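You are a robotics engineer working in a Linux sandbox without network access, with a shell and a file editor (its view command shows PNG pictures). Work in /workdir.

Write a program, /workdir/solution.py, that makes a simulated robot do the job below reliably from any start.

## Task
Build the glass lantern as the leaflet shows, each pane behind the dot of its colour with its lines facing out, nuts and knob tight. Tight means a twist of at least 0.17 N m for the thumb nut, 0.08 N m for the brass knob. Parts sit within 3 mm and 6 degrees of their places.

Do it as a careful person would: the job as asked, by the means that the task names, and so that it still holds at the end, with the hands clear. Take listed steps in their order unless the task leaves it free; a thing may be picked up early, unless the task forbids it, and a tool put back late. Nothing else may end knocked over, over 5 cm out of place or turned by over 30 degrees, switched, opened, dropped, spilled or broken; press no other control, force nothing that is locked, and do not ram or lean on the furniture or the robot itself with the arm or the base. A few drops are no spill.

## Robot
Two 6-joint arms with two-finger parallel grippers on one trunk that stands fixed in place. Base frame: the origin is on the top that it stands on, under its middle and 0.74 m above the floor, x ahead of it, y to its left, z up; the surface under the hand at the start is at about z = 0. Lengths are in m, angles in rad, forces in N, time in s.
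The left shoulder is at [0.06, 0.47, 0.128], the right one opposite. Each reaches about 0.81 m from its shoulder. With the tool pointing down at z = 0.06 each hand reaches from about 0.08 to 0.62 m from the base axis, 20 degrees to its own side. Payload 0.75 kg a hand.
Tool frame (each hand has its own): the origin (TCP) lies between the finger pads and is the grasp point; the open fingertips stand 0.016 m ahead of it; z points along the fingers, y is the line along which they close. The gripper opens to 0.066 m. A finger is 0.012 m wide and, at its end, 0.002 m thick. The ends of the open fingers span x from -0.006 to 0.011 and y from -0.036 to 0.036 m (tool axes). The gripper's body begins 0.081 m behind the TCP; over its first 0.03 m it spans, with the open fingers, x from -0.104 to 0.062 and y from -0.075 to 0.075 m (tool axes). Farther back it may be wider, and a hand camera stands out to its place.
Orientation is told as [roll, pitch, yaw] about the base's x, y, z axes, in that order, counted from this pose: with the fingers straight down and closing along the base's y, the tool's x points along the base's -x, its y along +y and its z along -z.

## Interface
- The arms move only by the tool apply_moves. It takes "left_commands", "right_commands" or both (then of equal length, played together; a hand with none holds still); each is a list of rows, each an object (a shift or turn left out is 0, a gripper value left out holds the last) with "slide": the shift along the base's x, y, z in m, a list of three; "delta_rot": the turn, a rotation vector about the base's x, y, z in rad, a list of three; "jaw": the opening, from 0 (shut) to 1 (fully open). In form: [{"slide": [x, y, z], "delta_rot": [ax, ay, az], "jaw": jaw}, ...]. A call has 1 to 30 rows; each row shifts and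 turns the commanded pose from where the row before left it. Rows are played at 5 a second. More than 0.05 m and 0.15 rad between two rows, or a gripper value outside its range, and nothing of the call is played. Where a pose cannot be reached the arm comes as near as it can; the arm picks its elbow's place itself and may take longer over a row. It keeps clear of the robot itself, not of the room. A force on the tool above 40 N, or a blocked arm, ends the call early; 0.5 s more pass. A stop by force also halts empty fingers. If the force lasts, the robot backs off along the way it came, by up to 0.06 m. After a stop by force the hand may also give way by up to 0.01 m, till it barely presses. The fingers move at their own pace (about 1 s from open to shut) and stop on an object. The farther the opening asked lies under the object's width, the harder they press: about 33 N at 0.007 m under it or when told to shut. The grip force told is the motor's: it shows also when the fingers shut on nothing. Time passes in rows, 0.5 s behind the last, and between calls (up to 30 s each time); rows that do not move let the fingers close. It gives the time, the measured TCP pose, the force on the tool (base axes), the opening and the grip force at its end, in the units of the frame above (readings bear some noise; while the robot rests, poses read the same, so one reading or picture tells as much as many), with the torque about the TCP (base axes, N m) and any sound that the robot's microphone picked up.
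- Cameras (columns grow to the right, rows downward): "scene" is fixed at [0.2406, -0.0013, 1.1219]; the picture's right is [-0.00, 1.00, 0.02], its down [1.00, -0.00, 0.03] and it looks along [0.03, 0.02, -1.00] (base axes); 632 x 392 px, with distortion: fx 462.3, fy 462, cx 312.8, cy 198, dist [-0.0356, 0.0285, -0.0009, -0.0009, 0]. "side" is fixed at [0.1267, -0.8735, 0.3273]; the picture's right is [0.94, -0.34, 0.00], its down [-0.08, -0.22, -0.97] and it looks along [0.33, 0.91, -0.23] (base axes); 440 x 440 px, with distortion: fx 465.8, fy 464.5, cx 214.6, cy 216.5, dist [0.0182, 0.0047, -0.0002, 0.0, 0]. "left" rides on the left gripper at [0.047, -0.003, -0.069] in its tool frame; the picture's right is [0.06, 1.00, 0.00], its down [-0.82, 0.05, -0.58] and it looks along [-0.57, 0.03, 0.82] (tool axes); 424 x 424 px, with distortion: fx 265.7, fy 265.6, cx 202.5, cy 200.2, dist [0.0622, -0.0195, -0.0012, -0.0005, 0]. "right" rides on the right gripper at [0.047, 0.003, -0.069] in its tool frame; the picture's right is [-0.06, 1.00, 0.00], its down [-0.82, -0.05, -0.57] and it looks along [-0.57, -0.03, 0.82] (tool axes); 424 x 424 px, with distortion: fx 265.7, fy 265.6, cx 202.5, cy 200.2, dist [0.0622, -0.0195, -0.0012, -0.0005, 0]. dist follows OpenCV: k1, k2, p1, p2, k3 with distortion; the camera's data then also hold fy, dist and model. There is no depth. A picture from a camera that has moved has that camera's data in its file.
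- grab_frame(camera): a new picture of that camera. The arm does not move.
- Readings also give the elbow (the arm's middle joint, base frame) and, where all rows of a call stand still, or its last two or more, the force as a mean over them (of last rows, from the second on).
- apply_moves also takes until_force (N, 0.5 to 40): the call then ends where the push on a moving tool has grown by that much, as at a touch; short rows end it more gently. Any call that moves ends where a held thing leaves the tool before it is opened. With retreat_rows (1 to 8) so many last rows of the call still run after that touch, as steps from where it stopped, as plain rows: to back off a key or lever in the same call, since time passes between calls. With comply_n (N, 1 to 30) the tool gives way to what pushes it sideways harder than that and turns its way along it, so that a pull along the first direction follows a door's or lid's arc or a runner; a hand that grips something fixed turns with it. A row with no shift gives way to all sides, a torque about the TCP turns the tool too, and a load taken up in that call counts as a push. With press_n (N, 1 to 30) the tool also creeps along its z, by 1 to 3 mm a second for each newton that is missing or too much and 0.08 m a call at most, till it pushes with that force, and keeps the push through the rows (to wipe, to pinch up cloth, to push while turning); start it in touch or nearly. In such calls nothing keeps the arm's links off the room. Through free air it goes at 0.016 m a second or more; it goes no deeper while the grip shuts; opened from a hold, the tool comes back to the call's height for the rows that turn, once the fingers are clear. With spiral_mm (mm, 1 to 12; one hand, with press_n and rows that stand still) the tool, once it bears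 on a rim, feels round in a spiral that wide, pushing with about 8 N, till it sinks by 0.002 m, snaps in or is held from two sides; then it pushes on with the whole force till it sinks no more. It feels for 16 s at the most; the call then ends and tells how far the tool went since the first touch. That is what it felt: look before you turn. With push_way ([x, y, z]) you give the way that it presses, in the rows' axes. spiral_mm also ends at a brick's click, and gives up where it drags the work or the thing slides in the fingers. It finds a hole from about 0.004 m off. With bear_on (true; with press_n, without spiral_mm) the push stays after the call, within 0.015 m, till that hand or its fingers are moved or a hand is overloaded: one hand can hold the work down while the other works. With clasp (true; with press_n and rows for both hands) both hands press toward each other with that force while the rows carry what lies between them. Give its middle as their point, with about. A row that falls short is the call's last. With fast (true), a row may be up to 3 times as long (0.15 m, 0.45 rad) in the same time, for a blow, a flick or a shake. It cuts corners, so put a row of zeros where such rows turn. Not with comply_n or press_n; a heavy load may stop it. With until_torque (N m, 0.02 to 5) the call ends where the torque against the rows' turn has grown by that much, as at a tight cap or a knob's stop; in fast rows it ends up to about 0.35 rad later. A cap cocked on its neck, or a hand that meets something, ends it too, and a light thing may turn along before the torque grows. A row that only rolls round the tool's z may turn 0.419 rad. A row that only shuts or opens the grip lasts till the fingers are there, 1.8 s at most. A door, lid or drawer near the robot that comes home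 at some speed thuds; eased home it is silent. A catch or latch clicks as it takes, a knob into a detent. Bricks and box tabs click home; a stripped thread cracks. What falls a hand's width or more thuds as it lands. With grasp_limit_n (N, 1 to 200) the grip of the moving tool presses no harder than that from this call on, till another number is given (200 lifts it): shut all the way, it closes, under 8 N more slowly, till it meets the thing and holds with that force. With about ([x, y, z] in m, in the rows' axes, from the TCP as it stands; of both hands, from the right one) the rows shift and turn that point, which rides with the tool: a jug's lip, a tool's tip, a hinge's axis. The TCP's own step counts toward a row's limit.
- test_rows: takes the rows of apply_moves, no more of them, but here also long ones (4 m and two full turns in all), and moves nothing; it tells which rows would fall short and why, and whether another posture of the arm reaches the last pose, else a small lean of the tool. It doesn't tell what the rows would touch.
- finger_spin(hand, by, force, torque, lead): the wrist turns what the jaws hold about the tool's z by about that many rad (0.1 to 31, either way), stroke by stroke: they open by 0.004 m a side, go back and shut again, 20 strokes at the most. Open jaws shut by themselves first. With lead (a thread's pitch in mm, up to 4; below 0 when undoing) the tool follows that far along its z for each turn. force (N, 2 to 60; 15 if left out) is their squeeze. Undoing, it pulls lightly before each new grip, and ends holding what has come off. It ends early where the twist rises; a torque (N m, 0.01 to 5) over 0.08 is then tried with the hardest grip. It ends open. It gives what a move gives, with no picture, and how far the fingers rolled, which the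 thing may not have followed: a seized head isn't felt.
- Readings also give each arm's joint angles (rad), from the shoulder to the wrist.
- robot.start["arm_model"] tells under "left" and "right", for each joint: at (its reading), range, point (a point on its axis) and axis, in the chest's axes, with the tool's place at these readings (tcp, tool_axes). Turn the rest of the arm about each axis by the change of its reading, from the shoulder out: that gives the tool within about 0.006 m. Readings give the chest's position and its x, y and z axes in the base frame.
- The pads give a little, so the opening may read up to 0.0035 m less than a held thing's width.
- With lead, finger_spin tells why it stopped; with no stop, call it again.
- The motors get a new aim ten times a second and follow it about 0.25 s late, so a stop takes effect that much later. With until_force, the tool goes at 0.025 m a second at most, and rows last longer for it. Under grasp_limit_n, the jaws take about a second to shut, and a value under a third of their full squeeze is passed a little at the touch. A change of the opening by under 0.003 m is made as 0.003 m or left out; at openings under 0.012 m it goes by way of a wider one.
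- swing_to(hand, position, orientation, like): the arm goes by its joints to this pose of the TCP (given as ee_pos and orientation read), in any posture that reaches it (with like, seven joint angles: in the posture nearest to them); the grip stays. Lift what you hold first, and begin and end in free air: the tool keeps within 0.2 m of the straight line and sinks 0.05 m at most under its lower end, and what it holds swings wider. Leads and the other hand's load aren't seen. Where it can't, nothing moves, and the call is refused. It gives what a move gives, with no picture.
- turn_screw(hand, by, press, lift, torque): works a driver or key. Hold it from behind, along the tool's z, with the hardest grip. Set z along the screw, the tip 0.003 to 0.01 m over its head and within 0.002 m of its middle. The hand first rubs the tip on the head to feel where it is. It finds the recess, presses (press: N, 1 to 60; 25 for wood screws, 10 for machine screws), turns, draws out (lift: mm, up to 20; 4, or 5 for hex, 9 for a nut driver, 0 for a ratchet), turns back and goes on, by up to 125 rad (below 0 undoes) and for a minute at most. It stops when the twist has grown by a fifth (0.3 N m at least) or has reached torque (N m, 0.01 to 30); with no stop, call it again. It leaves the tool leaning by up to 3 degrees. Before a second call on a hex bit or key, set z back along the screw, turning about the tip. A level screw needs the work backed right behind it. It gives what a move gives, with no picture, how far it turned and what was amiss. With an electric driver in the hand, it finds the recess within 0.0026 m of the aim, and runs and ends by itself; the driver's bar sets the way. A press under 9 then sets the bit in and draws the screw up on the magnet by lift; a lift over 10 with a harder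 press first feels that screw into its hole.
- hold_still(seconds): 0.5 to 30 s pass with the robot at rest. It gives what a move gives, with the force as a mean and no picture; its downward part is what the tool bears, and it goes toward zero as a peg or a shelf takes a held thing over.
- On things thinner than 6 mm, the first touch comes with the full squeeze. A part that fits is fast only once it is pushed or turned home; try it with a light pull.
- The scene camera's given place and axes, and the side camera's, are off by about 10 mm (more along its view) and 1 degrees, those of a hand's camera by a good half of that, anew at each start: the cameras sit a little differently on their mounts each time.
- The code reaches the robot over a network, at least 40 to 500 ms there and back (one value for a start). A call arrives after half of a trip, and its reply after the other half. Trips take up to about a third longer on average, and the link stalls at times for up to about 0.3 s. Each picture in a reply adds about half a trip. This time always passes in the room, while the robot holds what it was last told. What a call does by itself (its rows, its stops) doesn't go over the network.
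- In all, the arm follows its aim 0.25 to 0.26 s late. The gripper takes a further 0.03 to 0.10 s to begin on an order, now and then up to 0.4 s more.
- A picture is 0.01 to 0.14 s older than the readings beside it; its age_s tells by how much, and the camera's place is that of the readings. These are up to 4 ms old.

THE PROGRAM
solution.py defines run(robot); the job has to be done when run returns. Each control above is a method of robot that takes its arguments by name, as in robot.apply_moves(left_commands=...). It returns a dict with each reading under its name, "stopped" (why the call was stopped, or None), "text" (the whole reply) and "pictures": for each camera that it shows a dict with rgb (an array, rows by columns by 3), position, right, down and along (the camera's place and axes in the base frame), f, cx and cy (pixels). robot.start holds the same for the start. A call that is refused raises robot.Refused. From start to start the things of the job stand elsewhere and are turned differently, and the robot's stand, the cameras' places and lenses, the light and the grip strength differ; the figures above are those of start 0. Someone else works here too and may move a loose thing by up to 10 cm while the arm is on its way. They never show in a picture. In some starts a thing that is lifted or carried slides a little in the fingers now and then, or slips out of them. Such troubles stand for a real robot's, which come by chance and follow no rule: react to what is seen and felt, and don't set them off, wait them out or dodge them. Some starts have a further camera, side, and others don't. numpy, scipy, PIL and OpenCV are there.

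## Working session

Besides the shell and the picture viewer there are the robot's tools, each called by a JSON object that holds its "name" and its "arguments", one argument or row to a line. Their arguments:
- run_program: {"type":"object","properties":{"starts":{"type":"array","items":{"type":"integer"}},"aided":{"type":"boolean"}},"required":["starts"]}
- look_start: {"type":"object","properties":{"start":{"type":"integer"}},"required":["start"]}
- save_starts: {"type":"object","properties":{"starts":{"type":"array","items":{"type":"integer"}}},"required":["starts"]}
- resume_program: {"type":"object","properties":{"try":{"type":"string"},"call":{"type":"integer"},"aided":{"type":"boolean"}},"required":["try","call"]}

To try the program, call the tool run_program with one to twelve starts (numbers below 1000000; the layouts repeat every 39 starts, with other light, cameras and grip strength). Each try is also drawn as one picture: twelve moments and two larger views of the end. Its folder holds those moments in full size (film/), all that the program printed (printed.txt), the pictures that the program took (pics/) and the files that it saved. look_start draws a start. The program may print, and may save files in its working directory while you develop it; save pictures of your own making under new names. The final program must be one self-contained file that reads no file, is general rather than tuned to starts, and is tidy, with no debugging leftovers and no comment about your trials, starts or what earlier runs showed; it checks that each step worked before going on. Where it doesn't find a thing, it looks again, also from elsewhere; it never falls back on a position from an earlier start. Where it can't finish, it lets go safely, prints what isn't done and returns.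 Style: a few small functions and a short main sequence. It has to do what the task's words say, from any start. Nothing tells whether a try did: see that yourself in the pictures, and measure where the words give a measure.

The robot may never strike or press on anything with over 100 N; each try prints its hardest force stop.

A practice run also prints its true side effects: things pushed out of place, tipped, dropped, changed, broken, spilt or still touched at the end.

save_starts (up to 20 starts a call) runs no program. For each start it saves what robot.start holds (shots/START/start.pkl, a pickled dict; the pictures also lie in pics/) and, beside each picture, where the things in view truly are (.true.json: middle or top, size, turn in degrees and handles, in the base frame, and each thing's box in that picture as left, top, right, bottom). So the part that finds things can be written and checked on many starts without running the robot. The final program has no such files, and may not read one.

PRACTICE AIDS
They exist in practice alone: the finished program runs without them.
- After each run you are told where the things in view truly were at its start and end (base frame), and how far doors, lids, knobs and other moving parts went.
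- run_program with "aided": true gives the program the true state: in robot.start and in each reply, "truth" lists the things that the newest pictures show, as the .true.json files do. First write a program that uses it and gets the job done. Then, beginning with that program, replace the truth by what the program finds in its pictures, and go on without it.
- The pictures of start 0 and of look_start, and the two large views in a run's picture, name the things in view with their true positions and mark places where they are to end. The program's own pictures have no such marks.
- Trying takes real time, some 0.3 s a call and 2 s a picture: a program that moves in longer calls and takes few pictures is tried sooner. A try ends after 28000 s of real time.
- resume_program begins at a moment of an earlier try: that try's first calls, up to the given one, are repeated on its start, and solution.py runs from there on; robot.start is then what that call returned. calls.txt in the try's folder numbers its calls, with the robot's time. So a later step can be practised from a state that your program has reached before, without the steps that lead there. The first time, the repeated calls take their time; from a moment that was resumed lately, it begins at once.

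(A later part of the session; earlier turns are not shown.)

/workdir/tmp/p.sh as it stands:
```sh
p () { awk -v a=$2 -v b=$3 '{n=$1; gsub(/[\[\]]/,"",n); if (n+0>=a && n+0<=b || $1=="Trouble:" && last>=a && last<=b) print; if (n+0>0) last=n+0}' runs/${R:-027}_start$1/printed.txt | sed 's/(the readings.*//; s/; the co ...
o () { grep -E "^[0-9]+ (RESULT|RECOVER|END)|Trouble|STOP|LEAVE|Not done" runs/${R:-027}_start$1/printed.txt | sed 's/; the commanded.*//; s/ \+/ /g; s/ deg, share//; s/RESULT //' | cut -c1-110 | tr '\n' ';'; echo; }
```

{"name": "run_program", "arguments": {
  "starts": [112,113,114,116,117,118,119,120,121,144]
}}

```text
start 112: the program ran to its end; ended at 4161 s after 2285 calls; force stops 0; side effects: none; picture: runs/032_start112/film.png
truly, at the start (base frame, m): slate lantern base middle [0.36, 0.026, 0.072], turned -80.0 degrees; grooved post middle [0.299, 0.404, 0.067], turned -6.0 degrees; grooved post middle [0.292, 0.339, 0.067], turned -6.0 degrees; grooved post middle [0.286, 0.275, 0.067], turned -6.0 degrees; grooved post middle [0.359, 0.398, 0.067], turned -6.0 degrees; grooved post middle [0.352, 0.333, 0.067], turned -6.0 degrees; grooved post middle [0.345, 0.268, 0.067], turned -6.0 degrees; red pane middle [0.187, -0.249, 0.062], turned -178.0 degrees; orange pane middle [0.182, -0.129, 0.062], turned -178.0 degrees; yellow pane middle [0.191, -0.329, 0.062], turned -178.0 degrees; green pane middle [0.184, -0.169, 0.062], turned -178.0 degrees; blue pane middle [0.189, -0.289, 0.062], turned -178.0 degrees; purple pane middle [0.186, -0.209, 0.062], turned -178.0 degrees; glass candle cup middle [0.194, -0.008, 0.016], turned 39.0 degrees; votive candle middle [0.388, -0.325, 0.025], turned 91.0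 degrees; top ring middle [0.517, 0.432, 0.02], turned -95.0 degrees
truly, at the end (base frame, m): slate lantern base middle [0.27, -0.021, 0.072], turned -98.0 degrees; grooved post middle [0.214, 0.024, 0.073], turned 142.0 degrees; grooved post middle [0.203, -0.047, 0.073], turned -158.0 degrees; grooved post middle [0.26, -0.092, 0.073], turned -98.0 degrees; grooved post middle [0.28, 0.05, 0.073], turned 80.0 degrees; grooved post middle [0.327, -0.065, 0.073], turned -40.0 degrees; grooved post middle [0.337, 0.007, 0.073], turned 23.0 degrees; red pane middle [0.208, -0.012, 0.075], turned -99.0 degrees; orange pane middle [0.231, -0.068, 0.075], turned -38.0 degrees; yellow pane middle [0.293, -0.078, 0.075], turned 22.0 degrees; green pane middle [0.332, -0.028, 0.075], turned 83.0 degrees; blue pane middle [0.308, 0.028, 0.075], turned 143.0 degrees; purple pane middle [0.248, 0.037, 0.075], turned -157.0 degrees; glass candle cup middle [0.271, -0.019, 0.036], turned 39.0 degrees; votive candle middle [0.271, -0.019, 0.05], turned 111.0 degrees; top ring middle [0.27, -0.02, 0.13], turned -158.0 degrees
0.4 -0.0 0.0 -0.0 1s
2128 STOCK complete 20s cap(392,-202,1) knob(584,-216,3) nutL(362,-454,20)
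2128 ---- thumb nut 3
  2128 plan nut  right cost 0.04 lean 0.97 q5 -1.61 -> 0.02  (0.0s)
  2130 fit loose/take nut 0.33 n[66] 0.2 -0.6 0.7 -0.0 0.0 -1.1
Trouble: the nut is no longer as it was seen
2130 RECOVER
  2202 LANTERN 0.1 0.1 0.3 -0.0 -0.0 -0.0 1s
2202 STOCK complete 23s cap(392,-203,1) knob(584,-216,3) nutL(357,-465,21)
2202 ---- thumb nut 3
  2202 plan nut  right cost 0.05 lean 0.97 q5 2.29 -> 0.02  (0.0s)
  2205 fit loose/take nut 0.29 n[66] 3.8 9.9 -5.7 -0.0 0.0 0.9
Trouble: the nut is no longer as it was seen
2205 RECOVER
  2277 LANTERN -0.3 -0.1 -0.4 0.0 0.0 -0.2 1s
2277 STOCK complete 22s cap(392,-202,2) knob(584,-216,3) nutL(362,-454,8)
2277 ---- thumb nut 3
  2277 plan nut  right cost 0.64 lean 0.97 q5 -1.50 -> 0.02  (0.5s)
  2279 fit loose/take nut 0.29 n[66] -0.4 0.6 -0.5 0.0 -0.0 7.4
Trouble: the nut is no longer as it was seen
Not done: thumb nut 3, cap, knob
2285 END

start 113: the program ran to its end; ended at 3570 s after 1901 calls; force stops 0; side effects: none; picture: runs/032_start113/film.png
truly, at the start (base frame, m): slate lantern base middle [0.246, 0.017, 0.072], turned 2.0 degrees; grooved post middle [0.315, 0.372, 0.067], turned -7.0 degrees; grooved post middle [0.307, 0.307, 0.067], turned -7.0 degrees; grooved post middle [0.298, 0.243, 0.067], turned -7.0 degrees; grooved post middle [0.374, 0.364, 0.067], turned -7.0 degrees; grooved post middle [0.366, 0.3, 0.067], turned -7.0 degrees; grooved post middle [0.358, 0.235, 0.067], turned -7.0 degrees; red pane middle [0.32, -0.252, 0.062], turned -165.0 degrees; orange pane middle [0.289, -0.136, 0.062], turned -165.0 degrees; yellow pane middle [0.341, -0.329, 0.062], turned -165.0 degrees; green pane middle [0.3, -0.174, 0.062], turned -165.0 degrees; blue pane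 middle [0.331, -0.29, 0.062], turned -165.0 degrees; purple pane middle [0.31, -0.213, 0.062], turned -165.0 degrees; glass candle cup middle [0.446, -0.081, 0.016], turned 60.0 degrees; votive candle middle [0.498, -0.343, 0.025], turned 145.0 degrees; top ring middle [0.542, 0.336, 0.02], turned -105.0 degrees
truly, at the end (base frame, m): slate lantern base middle [0.206, -0.034, 0.072], turned -11.0 degrees; grooved post middle [0.183, 0.034, 0.073], turned 107.0 degrees; grooved post middle [0.23, -0.102, 0.073], turned -73.0 degrees; grooved post middle [0.136, -0.02, 0.073], turned 168.0 degrees; grooved post middle [0.254, 0.02, 0.073], turned 49.0 degrees; grooved post middle [0.277, -0.049, 0.073], turned -11.0 degrees; grooved post middle [0.159, -0.088, 0.073], turned -132.0 degrees; red pane middle [0.194, -0.095, 0.075], turned -12.0 degrees; orange pane middle [0.254, -0.075, 0.075], turned 48.0 degrees; yellow pane middle [0.265, -0.015, 0.075], turned 108.0 degrees; green pane middle [0.22, 0.026, 0.075], turned 169.0 degrees; blue pane middle [0.16, 0.008, 0.075], turned -131.0 degrees; purple pane middle [0.148, -0.054, 0.075], turned -71.0 degrees; glass candle cup middle [0.206, -0.033, 0.036], turned 64.0 degrees; votive candle middle [0.207, -0.033, 0.05], turned -151.0 degrees; top ring middle [0.207, -0.035, 0.13], turned 169.0 degrees
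59/138 L 0.78/506 off 0.1 0.0 -0.6 0.0 tilt 0.0 0.0 | part -0.1 -1.0 -0.5 | base -0.0 -0.0 0.1 0.0 | cam -0.0 -0.1 -0.3
  1868 M close_in 0.61/130 L 0.79/493 off 0.3 0.0 -0.5 0.0 tilt 0.0 0.0 | part -0.4 -0.0 -0.4 | base -0.1 -0.2 0.1 0.0 | cam 0.0 -0.1 0.2
  1869 grip knob opening 0.0237 off 0.7 0.2 1.7 h -0.5
  1873 TIGHT False push 15 did 0.39/5.11 moved -0.5 -1.3 -9.0 w 21.8 M 19 18 14
  1883 M close_in 0.65/138 L 0.79/490 off 0.2 0.5 -0.8 0.0 tilt 0.0 0.0 | part -0.4 -0.5 -0.8 | base -0.3 -0.1 0.0 0.0 | cam -0.4 0.2 0.2
  1886 M close_in 0.58/138 L 0.78/496 off -0.0 0.1 -0.5 0.0 tilt 0.0 0.0 | part 0.0 -0.1 -0.6 | base 0.2 0.4 -0.1 0.0 | cam 0.2 0.3 -0.1
  1887 grip knob opening 0.0237 off -1.0 0.3 1.1 h -0.5
  1889 TIGHT True push 15 did 0.18/5.51 moved -1.6 -1.8 -9.1 w 21.6 M 31
  1894 M leave 0.63/135 L 0.80/537 off 0.3 0.5 -0.7 0.0 tilt 0.0 0.0 | part -0.2 -1.5 -1.1 | base -0.3 -0.3 -0.4 -0.2 | cam -0.2 -0.2 -0.3
1894 RESULT knob [ 0.3  0.5 -0.7] 0.0 deg, share 0.63
1901 END

start 114: the program ran to its end; ended at 3243 s after 1706 calls; force stops 0; side effects: none; picture: runs/032_start114/film.png
truly, at the start (base frame, m): slate lantern base middle [0.3, 0.05, 0.072], turned -90.0 degrees; grooved post middle [0.251, 0.42, 0.067], turned -7.0 degrees; grooved post middle [0.243, 0.356, 0.067], turned -7.0 degrees; grooved post middle [0.235, 0.291, 0.067], turned -7.0 degrees; grooved post middle [0.311, 0.413, 0.067], turned -7.0 degrees; grooved post middle [0.303, 0.349, 0.067], turned -7.0 degrees; grooved post middle [0.295, 0.284, 0.067], turned -7.0 degrees; red pane middle [0.166, -0.233, 0.062], turned 158.0 degrees; orange pane middle [0.212, -0.122, 0.062], turned 158.0 degrees; yellow pane middle [0.136, -0.307, 0.062],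 turned 158.0 degrees; green pane middle [0.197, -0.159, 0.062], turned 158.0 degrees; blue pane middle [0.151, -0.27, 0.062], turned 158.0 degrees; purple pane middle [0.182, -0.196, 0.062], turned 158.0 degrees; glass candle cup middle [0.412, -0.31, 0.016], turned -90.0 degrees; votive candle middle [0.402, -0.107, 0.025], turned -44.0 degrees; top ring middle [0.568, 0.36, 0.02], turned -70.0 degrees
truly, at the end (base frame, m): slate lantern base middle [0.196, 0.005, 0.072], turned -106.0 degrees; grooved post middle [0.146, 0.057, 0.073], turned 134.0 degrees; grooved post middle [0.177, -0.064, 0.073], turned -105.0 degrees; grooved post middle [0.126, -0.012, 0.073], turned -166.0 degrees; grooved post middle [0.215, 0.075, 0.073], turned 77.0 degrees; grooved post middle [0.246, -0.046, 0.073], turned -43.0 degrees; grooved post middle [0.266, 0.023, 0.073], turned 13.0 degrees; red pane middle [0.136, 0.023, 0.075], turned -106.0 degrees; orange pane middle [0.151, -0.037, 0.075], turned -46.0 degrees; yellow pane middle [0.212, -0.055, 0.075], turned 14.0 degrees; green pane middle [0.255, -0.012, 0.075], turned 74.0 degrees; blue pane middle [0.24, 0.05, 0.075], turned 135.0 degrees; purple pane middle [0.181, 0.066, 0.075], turned -166.0 degrees; glass candle cup middle [0.195, 0.006, 0.036], turned -48.0 degrees; votive candle middle [0.196, 0.005, 0.05], turned -15.0 degrees; top ring middle [0.196, 0.004, 0.13], turned -166.0 degrees
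 8 7 7 11 7 8 8 5 8 5 5 6 4 5 5 8 3 9 9 7 8 7
  1638 M close_in 0.66/137 L 0.88/492 off 0.5 -0.2 0.9 0.0 tilt 0.0 -0.0 | part -0.4 0.1 -0.2 | base -0.1 -0.1 -0.1 0.0 | cam -0.1 0.2 -0.3
  1639 grip knob opening 0.0235 off -0.3 0.7 -1.3 h 0.9
  1666 TIGHT False push 11 did 5.20/5.20 moved -0.4 -0.3 -1.3 w 23.8 M 5 5 6 5 5 6 8 7 8 7 4 5 9 7 3 6 1 6 4 6 6 8 5 6 10 2
  1677 M close_in 0.74/138 L 0.87/503 off 0.6 0.1 -0.0 0.0 tilt 0.0 0.0 | part 0.4 -0.1 -0.1 | base 0.1 -0.4 0.1 -0.1 | cam 0.3 0.0 0.1
  1681 M close_in 0.75/138 L 0.86/496 off 0.5 0.1 -0.1 0.0 tilt 0.0 -0.0 | part -0.7 -0.0 0.1 | base -0.2 -0.2 0.1 0.1 | cam -0.2 -0.2 0.1
  1682 grip knob opening 0.0237 off 0.4 -0.2 1.4 h -0.1
  1695 TIGHT True push 11 did 1.98/5.11 moved -1.3 -1.2 -0.4 w 23.7 M 0 8 5 7 3 9 5 14 16 21 20 29
  1700 M leave 0.81/133 L 0.86/517 off -0.1 -0.5 -0.5 0.0 tilt 0.0 -0.0 | part -0.7 0.3 -1.1 | base -0.0 -0.3 -0.6 -0.5 | cam 0.2 -0.5 -0.6
1700 RESULT knob [-0.1 -0.5 -0.5] 0.0 deg, share 0.81
1706 END

start 116: the program ran to its end; ended at 3751 s after 1844 calls; force stops 0; side effects: none; picture: runs/032_start116/film.png
truly, at the start (base frame, m): slate lantern base middle [0.374, 0.062, 0.072], turned -88.0 degrees; grooved post middle [0.256, 0.423, 0.067], turned -6.0 degrees; grooved post middle [0.249, 0.358, 0.067], turned -6.0 degrees; grooved post middle [0.242, 0.293, 0.067], turned -6.0 degrees; grooved post middle [0.315, 0.416, 0.067], turned -6.0 degrees; grooved post middle [0.309, 0.352, 0.067], turned -6.0 degrees; grooved post middle [0.302, 0.287, 0.067], turned -6.0 degrees; red pane middle [0.108, -0.232, 0.062], turned 156.0 degrees; orange pane middle [0.157, -0.122, 0.062], turned 156.0 degrees; yellow pane middle [0.076, -0.305, 0.062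], turned 156.0 degrees; green pane middle [0.141, -0.159, 0.062], turned 156.0 degrees; blue pane middle [0.092, -0.268, 0.062], turned 156.0 degrees; purple pane middle [0.125, -0.195, 0.062], turned 156.0 degrees; glass candle cup middle [0.1, 0.01, 0.016], turned -1.0 degrees; votive candle middle [0.304, -0.2, 0.025], turned -54.0 degrees; top ring middle [0.519, 0.398, 0.02], turned -108.0 degrees
truly, at the end (base frame, m): slate lantern base middle [0.192, 0.021, 0.072], turned -91.0 degrees; grooved post middle [0.254, -0.016, 0.073], turned -30.0 degrees; grooved post middle [0.255, 0.057, 0.073], turned 29.0 degrees; grooved post middle [0.193, 0.094, 0.073], turned 90.0 degrees; grooved post middle [0.13, -0.013, 0.073], turned -151.0 degrees; grooved post middle [0.191, -0.05, 0.073], turned -91.0 degrees; grooved post middle [0.131, 0.059, 0.073], turned 149.0 degrees; red pane middle [0.131, 0.024, 0.075], turned -91.0 degrees; orange pane middle [0.159, -0.032, 0.075], turned -31.0 degrees; yellow pane middle [0.223, -0.033, 0.075], turned 29.0 degrees; green pane middle [0.254, 0.021, 0.075], turned 88.0 degrees; blue pane middle [0.225, 0.076, 0.075], turned 149.0 degrees; purple pane middle [0.162, 0.077, 0.075], turned -150.0 degrees; glass candle cup middle [0.192, 0.022, 0.036], turned -123.0 degrees; votive candle middle [0.192, 0.023, 0.05], turned -42.0 degrees; top ring middle [0.192, 0.021, 0.13], turned 149.0 degrees
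.4 | base 0.2 0.2 -0.1 -0.0 | cam 0.1 0.2 -0.2
  1776 M close_in 0.81/138 L 0.89/483 off -0.5 -0.0 0.9 0.0 tilt 0.0 0.0 | part -0.4 -0.3 -0.0 | base -0.1 -0.1 -0.1 0.0 | cam -0.0 -0.2 -0.1
  1777 grip knob opening 0.0238 off -0.0 0.3 2.6 h 0.9
  1804 TIGHT False push 11 did 5.19/5.23 moved 0.1 -0.9 -2.2 w 23.8 M 10 2 8 5 6 7 8 7 6 6 12 6 12 6 1 7 8 6 4 3 4 7 5 5 8 6
  1815 M close_in 0.80/138 L 0.90/503 off -0.4 -0.0 0.1 0.0 tilt 0.0 0.0 | part -0.5 -1.1 0.1 | base -0.3 -0.5 0.2 0.0 | cam -0.2 -0.1 0.2
  1818 M close_in 0.76/140 L 0.89/489 off -0.3 0.0 0.2 0.0 tilt 0.0 0.0 | part -0.3 -0.2 0.2 | base 0.0 -0.1 0.1 -0.0 | cam 0.0 0.0 0.1
  1819 grip knob opening 0.0238 off -0.8 0.5 2.0 h 0.2
  1833 TIGHT True push 11 did 2.18/5.14 moved 1.8 0.3 -1.2 w 23.8 M 10 6 5 7 9 4 7 5 14 20 18 19 26
  1838 M leave 0.84/133 L 0.90/533 off 0.1 0.2 -0.3 0.0 tilt 0.0 -0.0 | part 1.5 -0.7 -3.0 | base 0.2 -0.6 -0.3 -0.1 | cam 0.4 -0.2 -0.4
1838 RESULT knob [ 0.1  0.2 -0.3] 0.0 deg, share 0.84
1844 END

start 117: the program ran to its end; ended at 2981 s after 1636 calls; force stops 0; side effects: none; picture: runs/032_start117/film.png
truly, at the start (base frame, m): slate lantern base middle [0.256, -0.02, 0.072], turned 170.0 degrees; grooved post middle [0.31, 0.352, 0.067], turned 8.0 degrees; grooved post middle [0.319, 0.288, 0.067], turned 8.0 degrees; grooved post middle [0.328, 0.224, 0.067], turned 8.0 degrees; grooved post middle [0.369, 0.361, 0.067], turned 8.0 degrees; grooved post middle [0.378, 0.297, 0.067], turned 8.0 degrees; grooved post middle [0.388, 0.232, 0.067], turned 8.0 degrees; red pane middle [0.263, -0.309, 0.062], turned -167.0 degrees; orange pane middle [0.235, -0.192, 0.062], turned -167.0 degrees; yellow pane middle [0.281, -0.386, 0.062],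 turned -167.0 degrees; green pane middle [0.244, -0.231, 0.062], turned -167.0 degrees; blue pane middle [0.272, -0.348, 0.062], turned -167.0 degrees; purple pane middle [0.254, -0.27, 0.062], turned -167.0 degrees; glass candle cup middle [0.416, -0.177, 0.016], turned -16.0 degrees; votive candle middle [0.399, -0.393, 0.025], turned 49.0 degrees; top ring middle [0.558, 0.368, 0.02], turned -112.0 degrees
truly, at the end (base frame, m): slate lantern base middle [0.23, -0.045, 0.072], turned 161.0 degrees; grooved post middle [0.298, -0.069, 0.073], turned -22.0 degrees; grooved post middle [0.176, -0.092, 0.073], turned -138.0 degrees; grooved post middle [0.217, 0.026, 0.073], turned 99.0 degrees; grooved post middle [0.284, 0.002, 0.073], turned 41.0 degrees; grooved post middle [0.243, -0.115, 0.073], turned -80.0 degrees; grooved post middle [0.162, -0.021, 0.073], turned 159.0 degrees; red pane middle [0.251, 0.014, 0.075], turned 161.0 degrees; orange pane middle [0.19, 0.003, 0.075], turned -139.0 degrees; yellow pane middle [0.169, -0.057, 0.075], turned -79.0 degrees; green pane middle [0.21, -0.103, 0.075], turned -19.0 degrees; purple pane middle [0.292, -0.033, 0.075], turned 101.0 degrees; glass candle cup middle [0.231, -0.044, 0.036], turned -80.0 degrees; votive candle middle [0.231, -0.042, 0.05], turned 99.0 degrees; top ring middle [0.231, -0.044, 0.13], turned -139.0 degrees; copper cowl middle [0.23, -0.043, 0.149], turned 153.0 degrees
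2.0 w 23.8 M 5 2 4 4 4 5 2 5 9 5 5 6 3 6 6 1 3 0 4 0 5 2 6 8 4
  1573 M close_in 0.86/138 L 0.89/498 off 0.2 0.2 0.8 0.0 tilt 0.0 0.0 | part -1.1 0.4 0.5 | base -0.3 -0.0 0.3 -0.1 | cam 0.0 0.1 0.4
  1574 grip knob opening 0.0238 off 0.5 -0.4 0.7 h 0.8
  1601 TIGHT False push 11 did 5.20/5.24 moved 0.1 0.2 -3.4 w 23.8 M 4 5 6 5 5 7 6 5 6 2 4 5 9 5 4 5 6 7 6 6 4 7 1 4 7 5
  1608 M close_in 0.80/138 L 0.89/500 off 0.2 0.0 -0.0 0.0 tilt 0.0 -0.0 | part -0.3 0.0 -0.2 | base 0.0 0.1 -0.2 0.1 | cam -0.4 -0.0 -0.1
  1612 M close_in 0.78/137 L 0.88/489 off 0.2 -0.0 -0.1 0.0 tilt 0.0 -0.0 | part -0.4 0.1 0.1 | base -0.2 0.0 0.2 0.0 | cam -0.3 -0.0 0.1
  1613 grip knob opening 0.0238 off 0.1 -0.8 1.5 h -0.1
  1624 TIGHT True push 11 did 1.78/5.13 moved -0.1 -0.0 -7.4 w 22.4 M 4 6 5 1 6 11 9 17 18 24
  1629 M leave 0.83/133 L 0.87/541 off 0.0 -0.3 -0.5 0.0 tilt 0.0 -0.0 | part -0.2 0.2 -0.7 | base 0.1 0.3 -0.2 0.0 | cam 0.2 0.3 -0.2
1629 RESULT knob [ 0.  -0.3 -0.5] 0.0 deg, share 0.83
1636 END

start 118: the program ran to its end; ended at 2950 s after 1701 calls; force stops 0; side effects: none; picture: runs/032_start118/film.png
truly, at the start (base frame, m): slate lantern base middle [0.268, -0.009, 0.072], turned 118.0 degrees; grooved post middle [0.305, 0.353, 0.067], turned -2.0 degrees; grooved post middle [0.302, 0.288, 0.067], turned -2.0 degrees; grooved post middle [0.3, 0.223, 0.067], turned -2.0 degrees; grooved post middle [0.365, 0.35, 0.067], turned -2.0 degrees; grooved post middle [0.362, 0.285, 0.067], turned -2.0 degrees; grooved post middle [0.36, 0.22, 0.067], turned -2.0 degrees; red pane middle [0.29, -0.295, 0.062], turned -180.0 degrees; orange pane middle [0.29, -0.175, 0.062], turned -180.0 degrees; yellow pane middle [0.29, -0.375, 0.062],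 turned -180.0 degrees; green pane middle [0.29, -0.215, 0.062], turned -180.0 degrees; blue pane middle [0.29, -0.335, 0.062], turned -180.0 degrees; purple pane middle [0.29, -0.255, 0.062], turned -180.0 degrees; glass candle cup middle [0.457, 0.141, 0.016], turned -165.0 degrees; votive candle middle [0.398, -0.402, 0.025], turned -175.0 degrees; top ring middle [0.523, 0.384, 0.02], turned -105.0 degrees
truly, at the end (base frame, m): slate lantern base middle [0.236, -0.042, 0.072], turned 105.0 degrees; grooved post middle [0.255, -0.112, 0.073], turned -75.0 degrees; grooved post middle [0.288, 0.009, 0.073], turned 43.0 degrees; grooved post middle [0.185, -0.092, 0.073], turned -137.0 degrees; grooved post middle [0.306, -0.061, 0.073], turned -13.0 degrees; grooved post middle [0.219, 0.028, 0.073], turned 103.0 degrees; grooved post middle [0.167, -0.023, 0.073], turned 165.0 degrees; red pane middle [0.297, -0.027, 0.075], turned 105.0 degrees; orange pane middle [0.254, 0.018, 0.075], turned 166.0 degrees; yellow pane middle [0.193, 0.002, 0.075], turned -135.0 degrees; green pane middle [0.177, -0.057, 0.075], turned -75.0 degrees; blue pane middle [0.221, -0.103, 0.075], turned -15.0 degrees; purple pane middle [0.28, -0.087, 0.075], turned 44.0 degrees; glass candle cup middle [0.236, -0.041, 0.036], turned 93.0 degrees; votive candle middle [0.237, -0.04, 0.05], turned -105.0 degrees; top ring middle [0.237, -0.042, 0.13], turned -136.0 degrees
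nob(448,-240,-1) nutL(22,65,12)
1609 ---- thumb nut 2
  1609 plan nut  left cost 0.92 lean 0.85 q5 1.96 -> -0.77  (0.8s)
  1609 plan nut  left cost 0.91 lean 0.85 q5 1.96 -> 0.30  (0.7s)
  1613 fit loose/take nut 0.62 n[65] -1.9 -2.1 0.7 -0.0 0.0 0.2
  1614 grip nut opening 0.0465 off -18.0 -2.3 -33.8 
Trouble: the left arm does not get there
1614 RECOVER
  1685 LANTERN -0.1 0.2 0.3 0.0 0.0 0.1 1s
1685 STOCK complete 28s cap(66,-182,0) nut(239,338,2) knob(448,-240,-1) nutL(241,341,12)
1685 ---- thumb nut 2
  1685 plan nut  left cost 0.84 lean 0.97 q5 -1.95 -> -0.08  (0.5s)
  1685 plan nut  left cost 0.84 lean 0.97 q5 -1.95 -> -0.01  (0.5s)
  1689 fit loose/take nut 0.50 n[62] -0.4 -1.4 10.4 -0.0 0.0 1.6
  1692 fit loose/close_in nut 0.49 n[60] 0.9 0.7 -1.8 0.0 -0.0 2.9
  1695 fit loose/close_in nut 0.37 n[58] 0.6 0.8 -1.1 0.0 -0.0 1.4
  1695 grip nut opening 0.0476 off 0.6 1.0 -2.0 
Trouble: the nut is no longer where it was seen
Not done: thumb nut 2, thumb nut 3, cap, knob
1701 END

start 119: the program ran to its end; ended at 3373 s after 1773 calls; force stops 0; side effects: none; picture: runs/032_start119/film.png
truly, at the start (base frame, m): slate lantern base middle [0.374, 0.027, 0.072], turned 104.0 degrees; grooved post middle [0.268, 0.34, 0.067], turned 9.0 degrees; grooved post middle [0.277, 0.276, 0.067], turned 9.0 degrees; grooved post middle [0.287, 0.212, 0.067], turned 9.0 degrees; grooved post middle [0.327, 0.35, 0.067], turned 9.0 degrees; grooved post middle [0.337, 0.285, 0.067], turned 9.0 degrees; grooved post middle [0.346, 0.221, 0.067], turned 9.0 degrees; red pane middle [0.302, -0.329, 0.062], turned 163.0 degrees; orange pane middle [0.338, -0.214, 0.062], turned 163.0 degrees; yellow pane middle [0.279, -0.405, 0.062], turned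 163.0 degrees; green pane middle [0.326, -0.253, 0.062], turned 163.0 degrees; blue pane middle [0.291, -0.367, 0.062], turned 163.0 degrees; purple pane middle [0.314, -0.291, 0.062], turned 163.0 degrees; glass candle cup middle [0.172, -0.188, 0.016], turned 38.0 degrees; votive candle middle [0.452, -0.258, 0.025], turned -65.0 degrees; top ring middle [0.528, 0.345, 0.02], turned -108.0 degrees
truly, at the end (base frame, m): slate lantern base middle [0.234, -0.037, 0.072], turned 81.0 degrees; grooved post middle [0.301, -0.012, 0.073], turned 20.0 degrees; grooved post middle [0.222, -0.108, 0.073], turned -99.0 degrees; grooved post middle [0.178, 0.008, 0.073], turned 142.0 degrees; grooved post middle [0.245, 0.034, 0.073], turned 81.0 degrees; grooved post middle [0.289, -0.083, 0.073], turned -40.0 degrees; grooved post middle [0.166, -0.063, 0.073], turned -160.0 degrees; red pane middle [0.295, -0.046, 0.075], turned 81.0 degrees; orange pane middle [0.272, 0.012, 0.075], turned 140.0 degrees; yellow pane middle [0.212, 0.022, 0.075], turned -159.0 degrees; green pane middle [0.172, -0.027, 0.075], turned -100.0 degrees; purple pane middle [0.254, -0.095, 0.075], turned 21.0 degrees; glass candle cup middle [0.234, -0.038, 0.036], turned 45.0 degrees; votive candle middle [0.234, -0.038, 0.05], turned -29.0 degrees; top ring middle [0.233, -0.037, 0.13], turned -159.0 degrees; copper cowl middle [0.233, -0.038, 0.149], turned -45.0 degrees
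 [ 0.1 -0.5 -0.7] torque 0.08 [ -4.1 -10.7  -0.9] 0.0238
  1707 M close_in 0.68/123 L 0.85/440 off 0.3 -0.3 1.3 0.0 tilt 0.0 0.0 | part -0.6 -0.2 -0.1 | base -0.2 -0.1 0.0 0.0 | cam -0.2 -0.2 -0.1
  1708 grip knob opening 0.0239 off 0.1 0.2 -0.9 h 1.3
  1734 TIGHT False push 11 did 5.00/5.11 moved -0.2 -1.1 -1.7 w 23.9 M 4 4 3 6 7 5 1 4 5 6 7 5 3 8 3 4 6 6 5 8 5 5 4 8 5
  1745 M close_in 0.81/134 L 0.85/441 off -0.2 -0.2 0.6 0.0 tilt 0.0 0.0 | part 0.5 -0.1 0.4 | base 0.2 -0.2 0.3 0.0 | cam 0.3 0.3 0.4
  1748 M close_in 0.73/136 L 0.85/439 off -0.2 -0.3 0.8 0.0 tilt -0.0 0.0 | part 0.3 0.1 -0.1 | base 0.2 -0.3 -0.2 -0.0 | cam 0.2 -0.3 -0.1
  1749 grip knob opening 0.0239 off -0.1 0.3 1.3 h 0.8
  1762 TIGHT True push 11 did 1.98/5.22 moved -0.1 -1.2 -1.3 w 23.9 M 6 4 7 6 5 4 3 13 15 22 20 27
  1767 M leave 0.78/132 L 0.85/507 off -0.1 -0.3 -0.3 0.0 tilt 0.0 -0.0 | part 0.2 -0.5 -0.2 | base 0.9 0.3 0.1 0.1 | cam 0.9 0.5 0.1
1767 RESULT knob [-0.1 -0.3 -0.3] 0.0 deg, share 0.78
1773 END

start 120: the program ran to its end; ended at 3070 s after 1674 calls; force stops 0; side effects: none; picture: runs/032_start120/film.png
truly, at the start (base frame, m): slate lantern base middle [0.281, -0.025, 0.072], turned 87.0 degrees; grooved post middle [0.213, 0.29, 0.067], turned 33.0 degrees; grooved post middle [0.248, 0.236, 0.067], turned 33.0 degrees; grooved post middle [0.284, 0.182, 0.067], turned 33.0 degrees; grooved post middle [0.263, 0.323, 0.067], turned 33.0 degrees; grooved post middle [0.298, 0.269, 0.067], turned 33.0 degrees; grooved post middle [0.334, 0.215, 0.067], turned 33.0 degrees; red pane middle [0.226, -0.356, 0.062], turned -158.0 degrees; orange pane middle [0.182, -0.245, 0.062], turned -158.0 degrees; yellow pane middle [0.256, -0.431, 0.062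], turned -158.0 degrees; green pane middle [0.197, -0.282, 0.062], turned -158.0 degrees; blue pane middle [0.241, -0.394, 0.062], turned -158.0 degrees; purple pane middle [0.211, -0.319, 0.062], turned -158.0 degrees; glass candle cup middle [0.452, -0.45, 0.016], turned 168.0 degrees; votive candle middle [0.391, -0.205, 0.025], turned -147.0 degrees; top ring middle [0.58, 0.27, 0.02], turned -108.0 degrees
truly, at the end (base frame, m): slate lantern base middle [0.228, -0.035, 0.072], turned 84.0 degrees; grooved post middle [0.293, -0.005, 0.073], turned 23.0 degrees; grooved post middle [0.219, -0.106, 0.073], turned -95.0 degrees; grooved post middle [0.162, -0.064, 0.073], turned -154.0 degrees; grooved post middle [0.236, 0.037, 0.073], turned 85.0 degrees; grooved post middle [0.285, -0.077, 0.073], turned -36.0 degrees; grooved post middle [0.169, 0.007, 0.073], turned 148.0 degrees; red pane middle [0.289, -0.04, 0.075], turned 84.0 degrees; orange pane middle [0.265, 0.016, 0.075], turned 144.0 degrees; yellow pane middle [0.201, 0.022, 0.075], turned -156.0 degrees; green pane middle [0.166, -0.029, 0.075], turned -96.0 degrees; blue pane middle [0.191, -0.085, 0.075], turned -37.0 degrees; purple pane middle [0.251, -0.092, 0.075], turned 24.0 degrees; glass candle cup middle [0.228, -0.035, 0.036], turned -169.0 degrees; votive candle middle [0.227, -0.036, 0.05], turned -109.0 degrees; top ring middle [0.227, -0.035, 0.13], turned -156.0 degrees
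d [ 0.1  0.1 -1.3] torque 0.06 [0.5 0.3 4.8] 0.024
  1610 M close_in 0.78/123 L 0.84/467 off -0.2 0.0 1.4 0.0 tilt 0.0 0.0 | part 0.0 -0.0 -0.4 | base 0.0 -0.0 -0.2 -0.0 | cam -0.1 -0.1 -0.3
  1611 grip knob opening 0.0240 off -0.0 -0.0 1.7 h 1.4
  1637 TIGHT False push 11 did 5.00/5.11 moved -0.5 -0.1 -3.9 w 24.0 M 5 1 7 3 8 6 6 6 6 6 7 3 8 6 7 2 5 7 3 0 4 6 5 2 3
  1644 M close_in 0.75/139 L 0.83/473 off 0.1 -0.4 0.8 0.0 tilt 0.0 0.0 | part 0.2 0.2 0.4 | base 0.2 0.1 0.3 0.1 | cam 0.4 0.4 0.4
  1648 M close_in 0.76/139 L 0.83/462 off 0.1 -0.4 0.9 0.0 tilt 0.0 0.0 | part 0.4 0.1 -0.1 | base -0.0 -0.1 -0.1 0.0 | cam -0.0 -0.0 -0.1
  1649 grip knob opening 0.0238 off -0.7 -0.3 -0.5 h 0.9
  1662 TIGHT True push 11 did 1.99/5.24 moved -0.1 -0.2 -6.5 w 23.8 M 3 0 6 2 7 6 11 16 17 15 20 16
  1667 M leave 0.78/133 L 0.82/503 off 0.3 -0.2 -0.3 0.0 tilt 0.0 -0.0 | part -0.2 -0.2 -0.6 | base -0.3 -0.4 -0.3 0.0 | cam -0.1 -0.4 -0.4
1667 RESULT knob [ 0.3 -0.2 -0.3] 0.0 deg, share 0.78
1674 END

start 121: the simulator could not run this start; take another

start 144: the program ran to its end; ended at 3318 s after 1543 calls; force stops 0; side effects: none; picture: runs/032_start144/film.png
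truly, at the start (base frame, m): slate lantern base middle [0.281, 0.059, 0.072], turned -51.0 degrees; grooved post middle [0.245, 0.397, 0.067], turned -4.0 degrees; grooved post middle [0.24, 0.333, 0.067], turned -4.0 degrees; grooved post middle [0.235, 0.268, 0.067], turned -4.0 degrees; grooved post middle [0.305, 0.393, 0.067], turned -4.0 degrees; grooved post middle [0.3, 0.328, 0.067], turned -4.0 degrees; grooved post middle [0.295, 0.263, 0.067], turned -4.0 degrees; red pane middle [0.19, -0.241, 0.062], turned -179.0 degrees; orange pane middle [0.188, -0.121, 0.062], turned -179.0 degrees; yellow pane middle [0.192, -0.321, 0.062], turned -179.0 degrees; green pane middle [0.189, -0.161, 0.062], turned -179.0 degrees; blue pane middle [0.191, -0.281, 0.062], turned -179.0 degrees; purple pane middle [0.189, -0.201, 0.062], turned -179.0 degrees; glass candle cup middle [0.519, -0.245, 0.016], turned 67.0 degrees; votive candle middle [0.327, -0.184, 0.025], turned 123.0 degrees; top ring middle [0.46, 0.448, 0.02], turned -86.0 degrees
truly, at the end (base frame, m): slate lantern base middle [0.191, 0.023, 0.072], turned -27.0 degrees; grooved post middle [0.188, 0.094, 0.073], turned 93.0 degrees; grooved post middle [0.256, -0.01, 0.073], turned -26.0 degrees; grooved post middle [0.196, -0.049, 0.073], turned -88.0 degrees; grooved post middle [0.252, 0.062, 0.073], turned 33.0 degrees; grooved post middle [0.127, 0.056, 0.073], turned 153.0 degrees; grooved post middle [0.131, -0.017, 0.073], turned -148.0 degrees; red pane middle [0.164, -0.034, 0.075], turned -26.0 degrees; orange pane middle [0.226, -0.029, 0.075], turned 33.0 degrees; yellow pane middle [0.253, 0.026, 0.075], turned 93.0 degrees; green pane middle [0.22, 0.077, 0.075], turned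 154.0 degrees; blue pane middle [0.157, 0.074, 0.075], turned -148.0 degrees; purple pane middle [0.129, 0.02, 0.075], turned -86.0 degrees; glass candle cup middle [0.192, 0.022, 0.036], turned 83.0 degrees; votive candle middle [0.191, 0.022, 0.05], turned 155.0 degrees; top ring middle [0.191, 0.022, 0.13], turned -147.0 degrees
 -0.1 -0.0 -0.2 | base 0.1 -0.3 0.3 0.0 | cam 0.1 -0.4 0.2
  1475 M close_in 0.66/137 L 0.86/368 off 0.2 -0.4 0.9 0.0 tilt 0.0 0.0 | part -0.4 0.5 -0.1 | base -0.1 0.1 -0.1 -0.0 | cam -0.0 0.1 -0.0
  1476 grip knob opening 0.0236 off -0.6 0.5 -0.5 h 0.9
  1502 TIGHT False push 11 did 4.99/5.11 moved -0.0 -0.8 -2.4 w 23.6 M 2 8 3 4 9 8 3 3 6 6 9 5 10 5 5 10 5 3 3 4 4 6 7 4 5
  1513 M close_in 0.69/135 L 0.82/378 off 0.1 -0.2 0.3 0.0 tilt 0.0 -0.0 | part -0.5 -0.6 0.2 | base -0.3 -0.8 0.2 0.0 | cam -0.2 -0.1 0.2
  1520 M close_in 0.72/136 L 0.84/371 off 0.0 -0.3 0.5 0.0 tilt -0.0 -0.0 | part -0.1 0.3 0.2 | base 0.2 0.2 0.0 -0.0 | cam 0.1 0.1 0.1
  1521 grip knob opening 0.0238 off 0.3 -0.1 -0.1 h 0.5
  1532 TIGHT True push 11 did 1.78/5.22 moved 0.2 -0.9 -0.8 w 23.8 M 4 7 8 5 9 3 11 15 21 28
  1537 M leave 0.65/134 L 0.81/436 off 0.1 -0.4 -0.5 0.0 tilt 0.0 -0.0 | part -0.0 0.1 -0.8 | base 0.8 0.5 -0.2 0.0 | cam 0.7 0.6 -0.3
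1537 RESULT knob [ 0.1 -0.4 -0.5] 0.0 deg, share 0.65
1543 END
```

```bash
cd /workdir; for s in 112 113 114 116 117 118 119 120 144; do echo "== $s: $(grep -E '^[0-9]+ ----|Trouble|STOP|Not done' runs/032_start$s/printed.txt | awk '/----/{h=$0; next} {if (h) printf "[%s] ", h; h=""; printf "%s; ", $0}' | sed 's/Trouble: the //g; s/ ----//g' | cut -c1-900)"; done
```

```text
== 112: [287 cup] Trouble: no cup was found; [359 cup] Trouble: no cup was found; [1386 thumb nut 2] nut is no longer where it was seen; [1517 thumb nut 2] nut is no longer as it was seen; [1592 thumb nut 2] nut is no longer as it was seen; [1907 thumb nut 3] Trouble: no nut was found; [1979 thumb nut 3] nut is no longer as it was seen; [2054 thumb nut 3] nut is no longer as it was seen; [2128 thumb nut 3] nut is no longer as it was seen; [2202 thumb nut 3] nut is no longer as it was seen; [2277 thumb nut 3] nut is no longer as it was seen; Not done: thumb nut 3, cap, knob; 
== 113: [552 green pane] green pane sticks; [935 thumb nut 1]   [956] STOP apply_moves stopped in row 5 (left hand): the torque grew by the amount asked; the commanded pose is now the measured one;   [964] STOP apply_moves stopped in row 5 (left hand): the torque grew by the amount asked; the commanded pose is now the measured one;   [1010] STOP apply_moves stopped in row 7 (left hand): the torque grew by the amount asked; the commanded pose is now the measured one; 
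== 114: 
== 116:   [117] STOP apply_moves stopped in row 9 (right hand): the held thing left the tool; the commanded pose is now the measured one; Trouble: stopped in row 9 (right hand): the held thing left the tool; the commanded pose is now the measured one; 
== 117: 
== 118: [262 candle]   [273] STOP apply_moves stopped in row 7 (right hand): the held thing left the tool; the commanded pose is now the measured one; Trouble: stopped in row 7 (right hand): the held thing left the tool; the commanded pose is now the measured one; [407 post 2] post 2 is not in its place; [451 post 2] post 2 is not in its place; [1277 thumb nut 2]   [1313] STOP apply_moves stopped in row 9 (right hand): the held thing left the tool; the commanded pose is now the measured one; Trouble: stopped in row 9 (right hand): the held thing left the tool; the commanded pose is now the measured one; [1384 thumb nut 2] Trouble: there is no place to move the nut to; [1456 thumb nut 2] left arm does not get there; [1533 thumb nut 2] left arm does not get there; [1609 thumb nut 2] left arm does not get there; [1685 thumb nut 2] nut is no longer where it was seen; Not done: thumb nut 2, thumb nut
== 119: [1459 cap] cap is no longer as it was seen; 
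== 120: 
== 144: [808 thumb nut 1]   [834] STOP apply_moves stopped in row 28 (left hand): the torque grew by the amount asked; the commanded pose is now the measured one; 
```

```bash
cd /workdir && . tmp/p.sh; export R=032; grep -E "STOCK|SHIFT|LANE" runs/032_start112/printed.txt | cut -c1-190; W=120 p 112 1386 1452 | head -40; W=120 p 112 1517 1525;  W=120 p 112 1592 1597; W=120 p 112 1660 1700 | head -24
```

```text
103 STOCK complete 156s ring(527,427,14) cap(392,-203,1) candle(389,-328,2) cup(199,-10,0) nut(239,350,10) nut(238,401,13) nut(239,282,14) knob(584,-216,2)
103 LANE [0.366 0.022] [0.319 0.002] [ 0.272 -0.018] over 0.122 -> 0.034 room 0.005
123 SHIFTED cup [ 0.199 -0.01 ] [ 0.272 -0.443]
139 LANE [ 0.302 -0.017] [ 0.287 -0.018] [ 0.272 -0.018] over 0.057 -> 0.034 room 0.005
156 LANE [ 0.276 -0.026] [ 0.27  -0.021] [ 0.264 -0.02 ] over 0.035 -> 0.029 room -0.000
173 LANE [ 0.276 -0.025] [ 0.27  -0.021] [ 0.264 -0.02 ] over 0.035 -> 0.029 room -0.000
190 LANE [ 0.276 -0.025] [ 0.272 -0.023] [ 0.268 -0.02 ] over 0.035 -> 0.031 room 0.000
287 STOCK {'cup': -1} 53s ring(526,427,13) cap(391,-203,1) candle(388,-327,2) nut(238,401,12) nut(238,283,14) nut(238,351,13) knob(584,-216,2)
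359 STOCK {'cup': -1} 36s ring(527,426,13) cap(392,-203,1) candle(388,-327,2) nut(239,282,13) nut(238,351,14) nut(238,401,14) knob(584,-216,2)
431 STOCK complete 37s ring(527,427,13) cap(392,-203,1) candle(388,-327,2) cup(272,-442,2) nut(238,350,13) nut(238,283,15) nut(238,401,14) knob(584,-216,3)
1409 SHIFTED nut [0.239 0.351] [0.11  0.085]
1517 STOCK complete 23s cap(392,-203,1) nut(237,401,13) knob(584,-216,2) nutL(357,-465,21)
1592 STOCK complete 25s cap(391,-202,2) nut(237,401,12) knob(584,-216,3) nutL(362,-454,8)
1666 STOCK {'nut': -1} 22s cap(392,-202,2) nut(237,401,13) knob(584,-215,2)
1687 SHIFTED nut [0.238 0.402] [0.11  0.085]
1979 STOCK complete 22s cap(392,-203,1) knob(584,-216,2) nutL(358,-465,8)
2054 STOCK complete 21s cap(392,-203,1) knob(584,-216,2) nutL(362,-452,8)
2128 STOCK complete 20s cap(392,-202,1) knob(584,-216,3) nutL(362,-454,20)
2202 STOCK complete 23s cap(392,-203,1) knob(584,-216,3) nutL(357,-465,21)
2277 STOCK complete 22s cap(392,-202,2) knob(584,-216,3) nutL(362,-454,8)
 1386 M leave 0.76/106 L 0.74/465 off -0.1 0.7 0.5 0 tilt 0 0 | part -0.3 0.8 0.6
1386 RESULT thumb nut 1 [-0.1 0.7 0.5] 0 deg, share 0.76
1386 ---- thumb nut 2
 1386 plan none nut
 1386 plan none nut
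 1386 plan nut left cost 0.01 lean 0.00 q5 0.46 -> -0.13 (0.2s)
 1386 plan nut right cost 0.42 lean 0.00 q5 -0.09 -> -0.08 (0.2s)
 1389 loose/take nut 0.85 n[64] -0.2 0 -2.9 0 0 0
 1392 loose/close_in nut 0.79 n[64] -0.1 -0.3 0.9 0 0 0
 1395 loose/close_in nut 0.69 n[64] -0.1 0.2 0.5 0 0 0
 1398 loose/close_in nut 0.72 n[64] 0.1 0.2 0.4 0 0 0
 1399 grip nut opening 0.0240 off 0 -0.6 0.4 
 1402 held/set_down nut 0.83 n[38] 0.8 -0.6 -0.9 -0.2 -0.1 0
 1406 FEEL True -0.4 -0.4 -4.7 -0.5 0.1 -0.3 [ 0.9 -1.7 -0.4]
 1409 loose/set_down nut 0.75 n[64] 0.4 1.7 1.6 0 0 0
1409 SHIFTED nut [0.239 0.351] [0.11 0.085]
 1409 plan nut right cost 0.42 lean 0.00 q5 -0.09 -> -0.08 (0.2s)
 1412 loose/take nut 0.71 n[63] 0.8 2.3 -1.6 0 0 0
 1414 loose/close_in nut 0.60 n[63] 0 -0.6 0.8 0 0 0
 1417 loose/close_in nut 0.64 n[63] -0.6 -0.1 0.5 0 0 0
 1418 grip nut opening 0.0223 off 0.9 -1.5 3.9 
 1421 WATCH left d 0.251 dip 0.30 skew -1.01 along -0.85 lean 0.76 (5.0s)
 1423 M hover 0.74/55 L 0.75/322 off -3.8 2.6 41.9 0 tilt 1.0 -1.9 | part -0.2 -0.2 0.1
 1426 M line_up 0.81/54 L 0.71/286 off 0.3 -0.7 11.0 0 tilt 0.1 -0.6 | part 0.2 0.4 0.1
 1426 LINED probe [0. 0.] off [ 0.32 -0.72 1.96] turn 0 tilt [ 0.1 -0.6] [1. 2.7 6. ]
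 1429 roll 5.19 did 5.18 moved [-1.6 -3.1 -3.2] torque 0.09 [-6.5 -9.2 1.7] 0.0223
 1431 M start_thread 0.43/53 L 0.75/230 off -3.6 -0.4 0.8 0 tilt 2.3 0.2 | part -0.7 -0.5 -0.6
 1431 held/start_thread nut 0.52 n[35, 19] 0 1.5 4.9 4.5 -0.5 -0.1
 1431 M start_thread 0.54/55 L 0.75/243 off -2.0 -0.9 5.9 0 tilt 5.3 -2.0 | part 0.3 0.6 0.6
 1439 M close_in 0.17/129 L 0.72/268 off 0.2 -0.2 7.9 0 tilt 0 0 | part 0.2 -0.5 1.3
 1439 grip nut opening 0.0394 off -2.7 -2.8 12.5 h 7.9
Trouble: the nut is no longer where it was seen
1439 RECOVER
 1447 WATCH left d 0.225 dip 0.30 skew -0.25 along -0.26 lean 0.91 (3.2s)
 1449 M stayed 0.14/129 L 0.81/270 off 0.4 -0.3 9.5 0 tilt 0 0 | part 0 0.2 2.6
 1517 LANTERN -0.9 -1.2 0.5 0 0 0.3 1s
1517 STOCK complete 23s cap(392,-203,1) nut(237,401,13) knob(584,-216,2) nutL(357,-465,21)
1517 ---- thumb nut 2
 1517 plan nut right cost 0.05 lean 0.97 q5 2.29 -> 0.02 (0.0s)
 1520 loose/take nut 0.31 n[66] 5.7 11.8 -0.7 0 0 2.1
Trouble: the nut is no longer as it was seen
1520 RECOVER
 1592 LANTERN -0.4 -0.2 -0.5 0 0 -0.2 1s
1592 STOCK complete 25s cap(391,-202,2) nut(237,401,12) knob(584,-216,3) nutL(362,-454,8)
1592 ---- thumb nut 2
 1592 plan nut right cost 0.64 lean 0.97 q5 -1.52 -> 0.02 (0.7s)
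 1594 loose/take nut 0.31 n[66] -0.4 0.8 -0.8 0 0 7.0
Trouble: the nut is no longer as it was seen
1594 RECOVER
 1666 LANTERN 0.3 -0.1 0.7 0 0 0.2 1s
1666 STOCK {'nut': -1} 22s cap(392,-202,2) nut(237,401,13) knob(584,-215,2)
1666 ---- thumb nut 2
 1666 plan none nut
 1666 plan nut left cost 0.00 lean 0.00 q5 -0.10 -> -0.13 (0.2s)
 1666 plan nut right cost 0.42 lean 0.00 q5 -0.09 -> -0.09 (0.2s)
 1670 loose/take nut 0.83 n[65] -0.3 -0.1 -1.5 0 0 0
 1673 loose/close_in nut 0.75 n[65] -0.4 0.1 0.9 0 0 0
 1676 loose/close_in nut 0.64 n[65] -0.1 -0.1 0.1 0 0 0
 1677 grip nut opening 0.0241 off 0.9 0.1 0.9 
 1680 held/set_down nut 0.83 n[38] 0.7 -0.4 -1.1 0.3 0 0
 1684 FEEL True 0.1 0.4 -4.2 -0.6 -0.1 -0.1 [ 0.2 2.5 -3.5]
 1687 loose/set_down nut 0.69 n[65] 0.3 1.0 0.8 0 0 0
1687 SHIFTED nut [0.238 0.402] [0.11 0.085]
 1687 plan nut right cost 0.42 lean 0.00 q5 -0.09 -> -0.09 (0.2s)
 1690 loose/take nut 0.84 n[64] 0.6 2.1 -0.8 0 0 0
 1692 loose/close_in nut 0.68 n[64] 0 0 0.2 0 0 0
 1695 loose/close_in nut 0.61 n[63] -0.3 -1.1 2.1 0 0 0
 1700 loose/close_in nut 0.64 n[64] -0.1 0.8 -1.6 0 0 0
```

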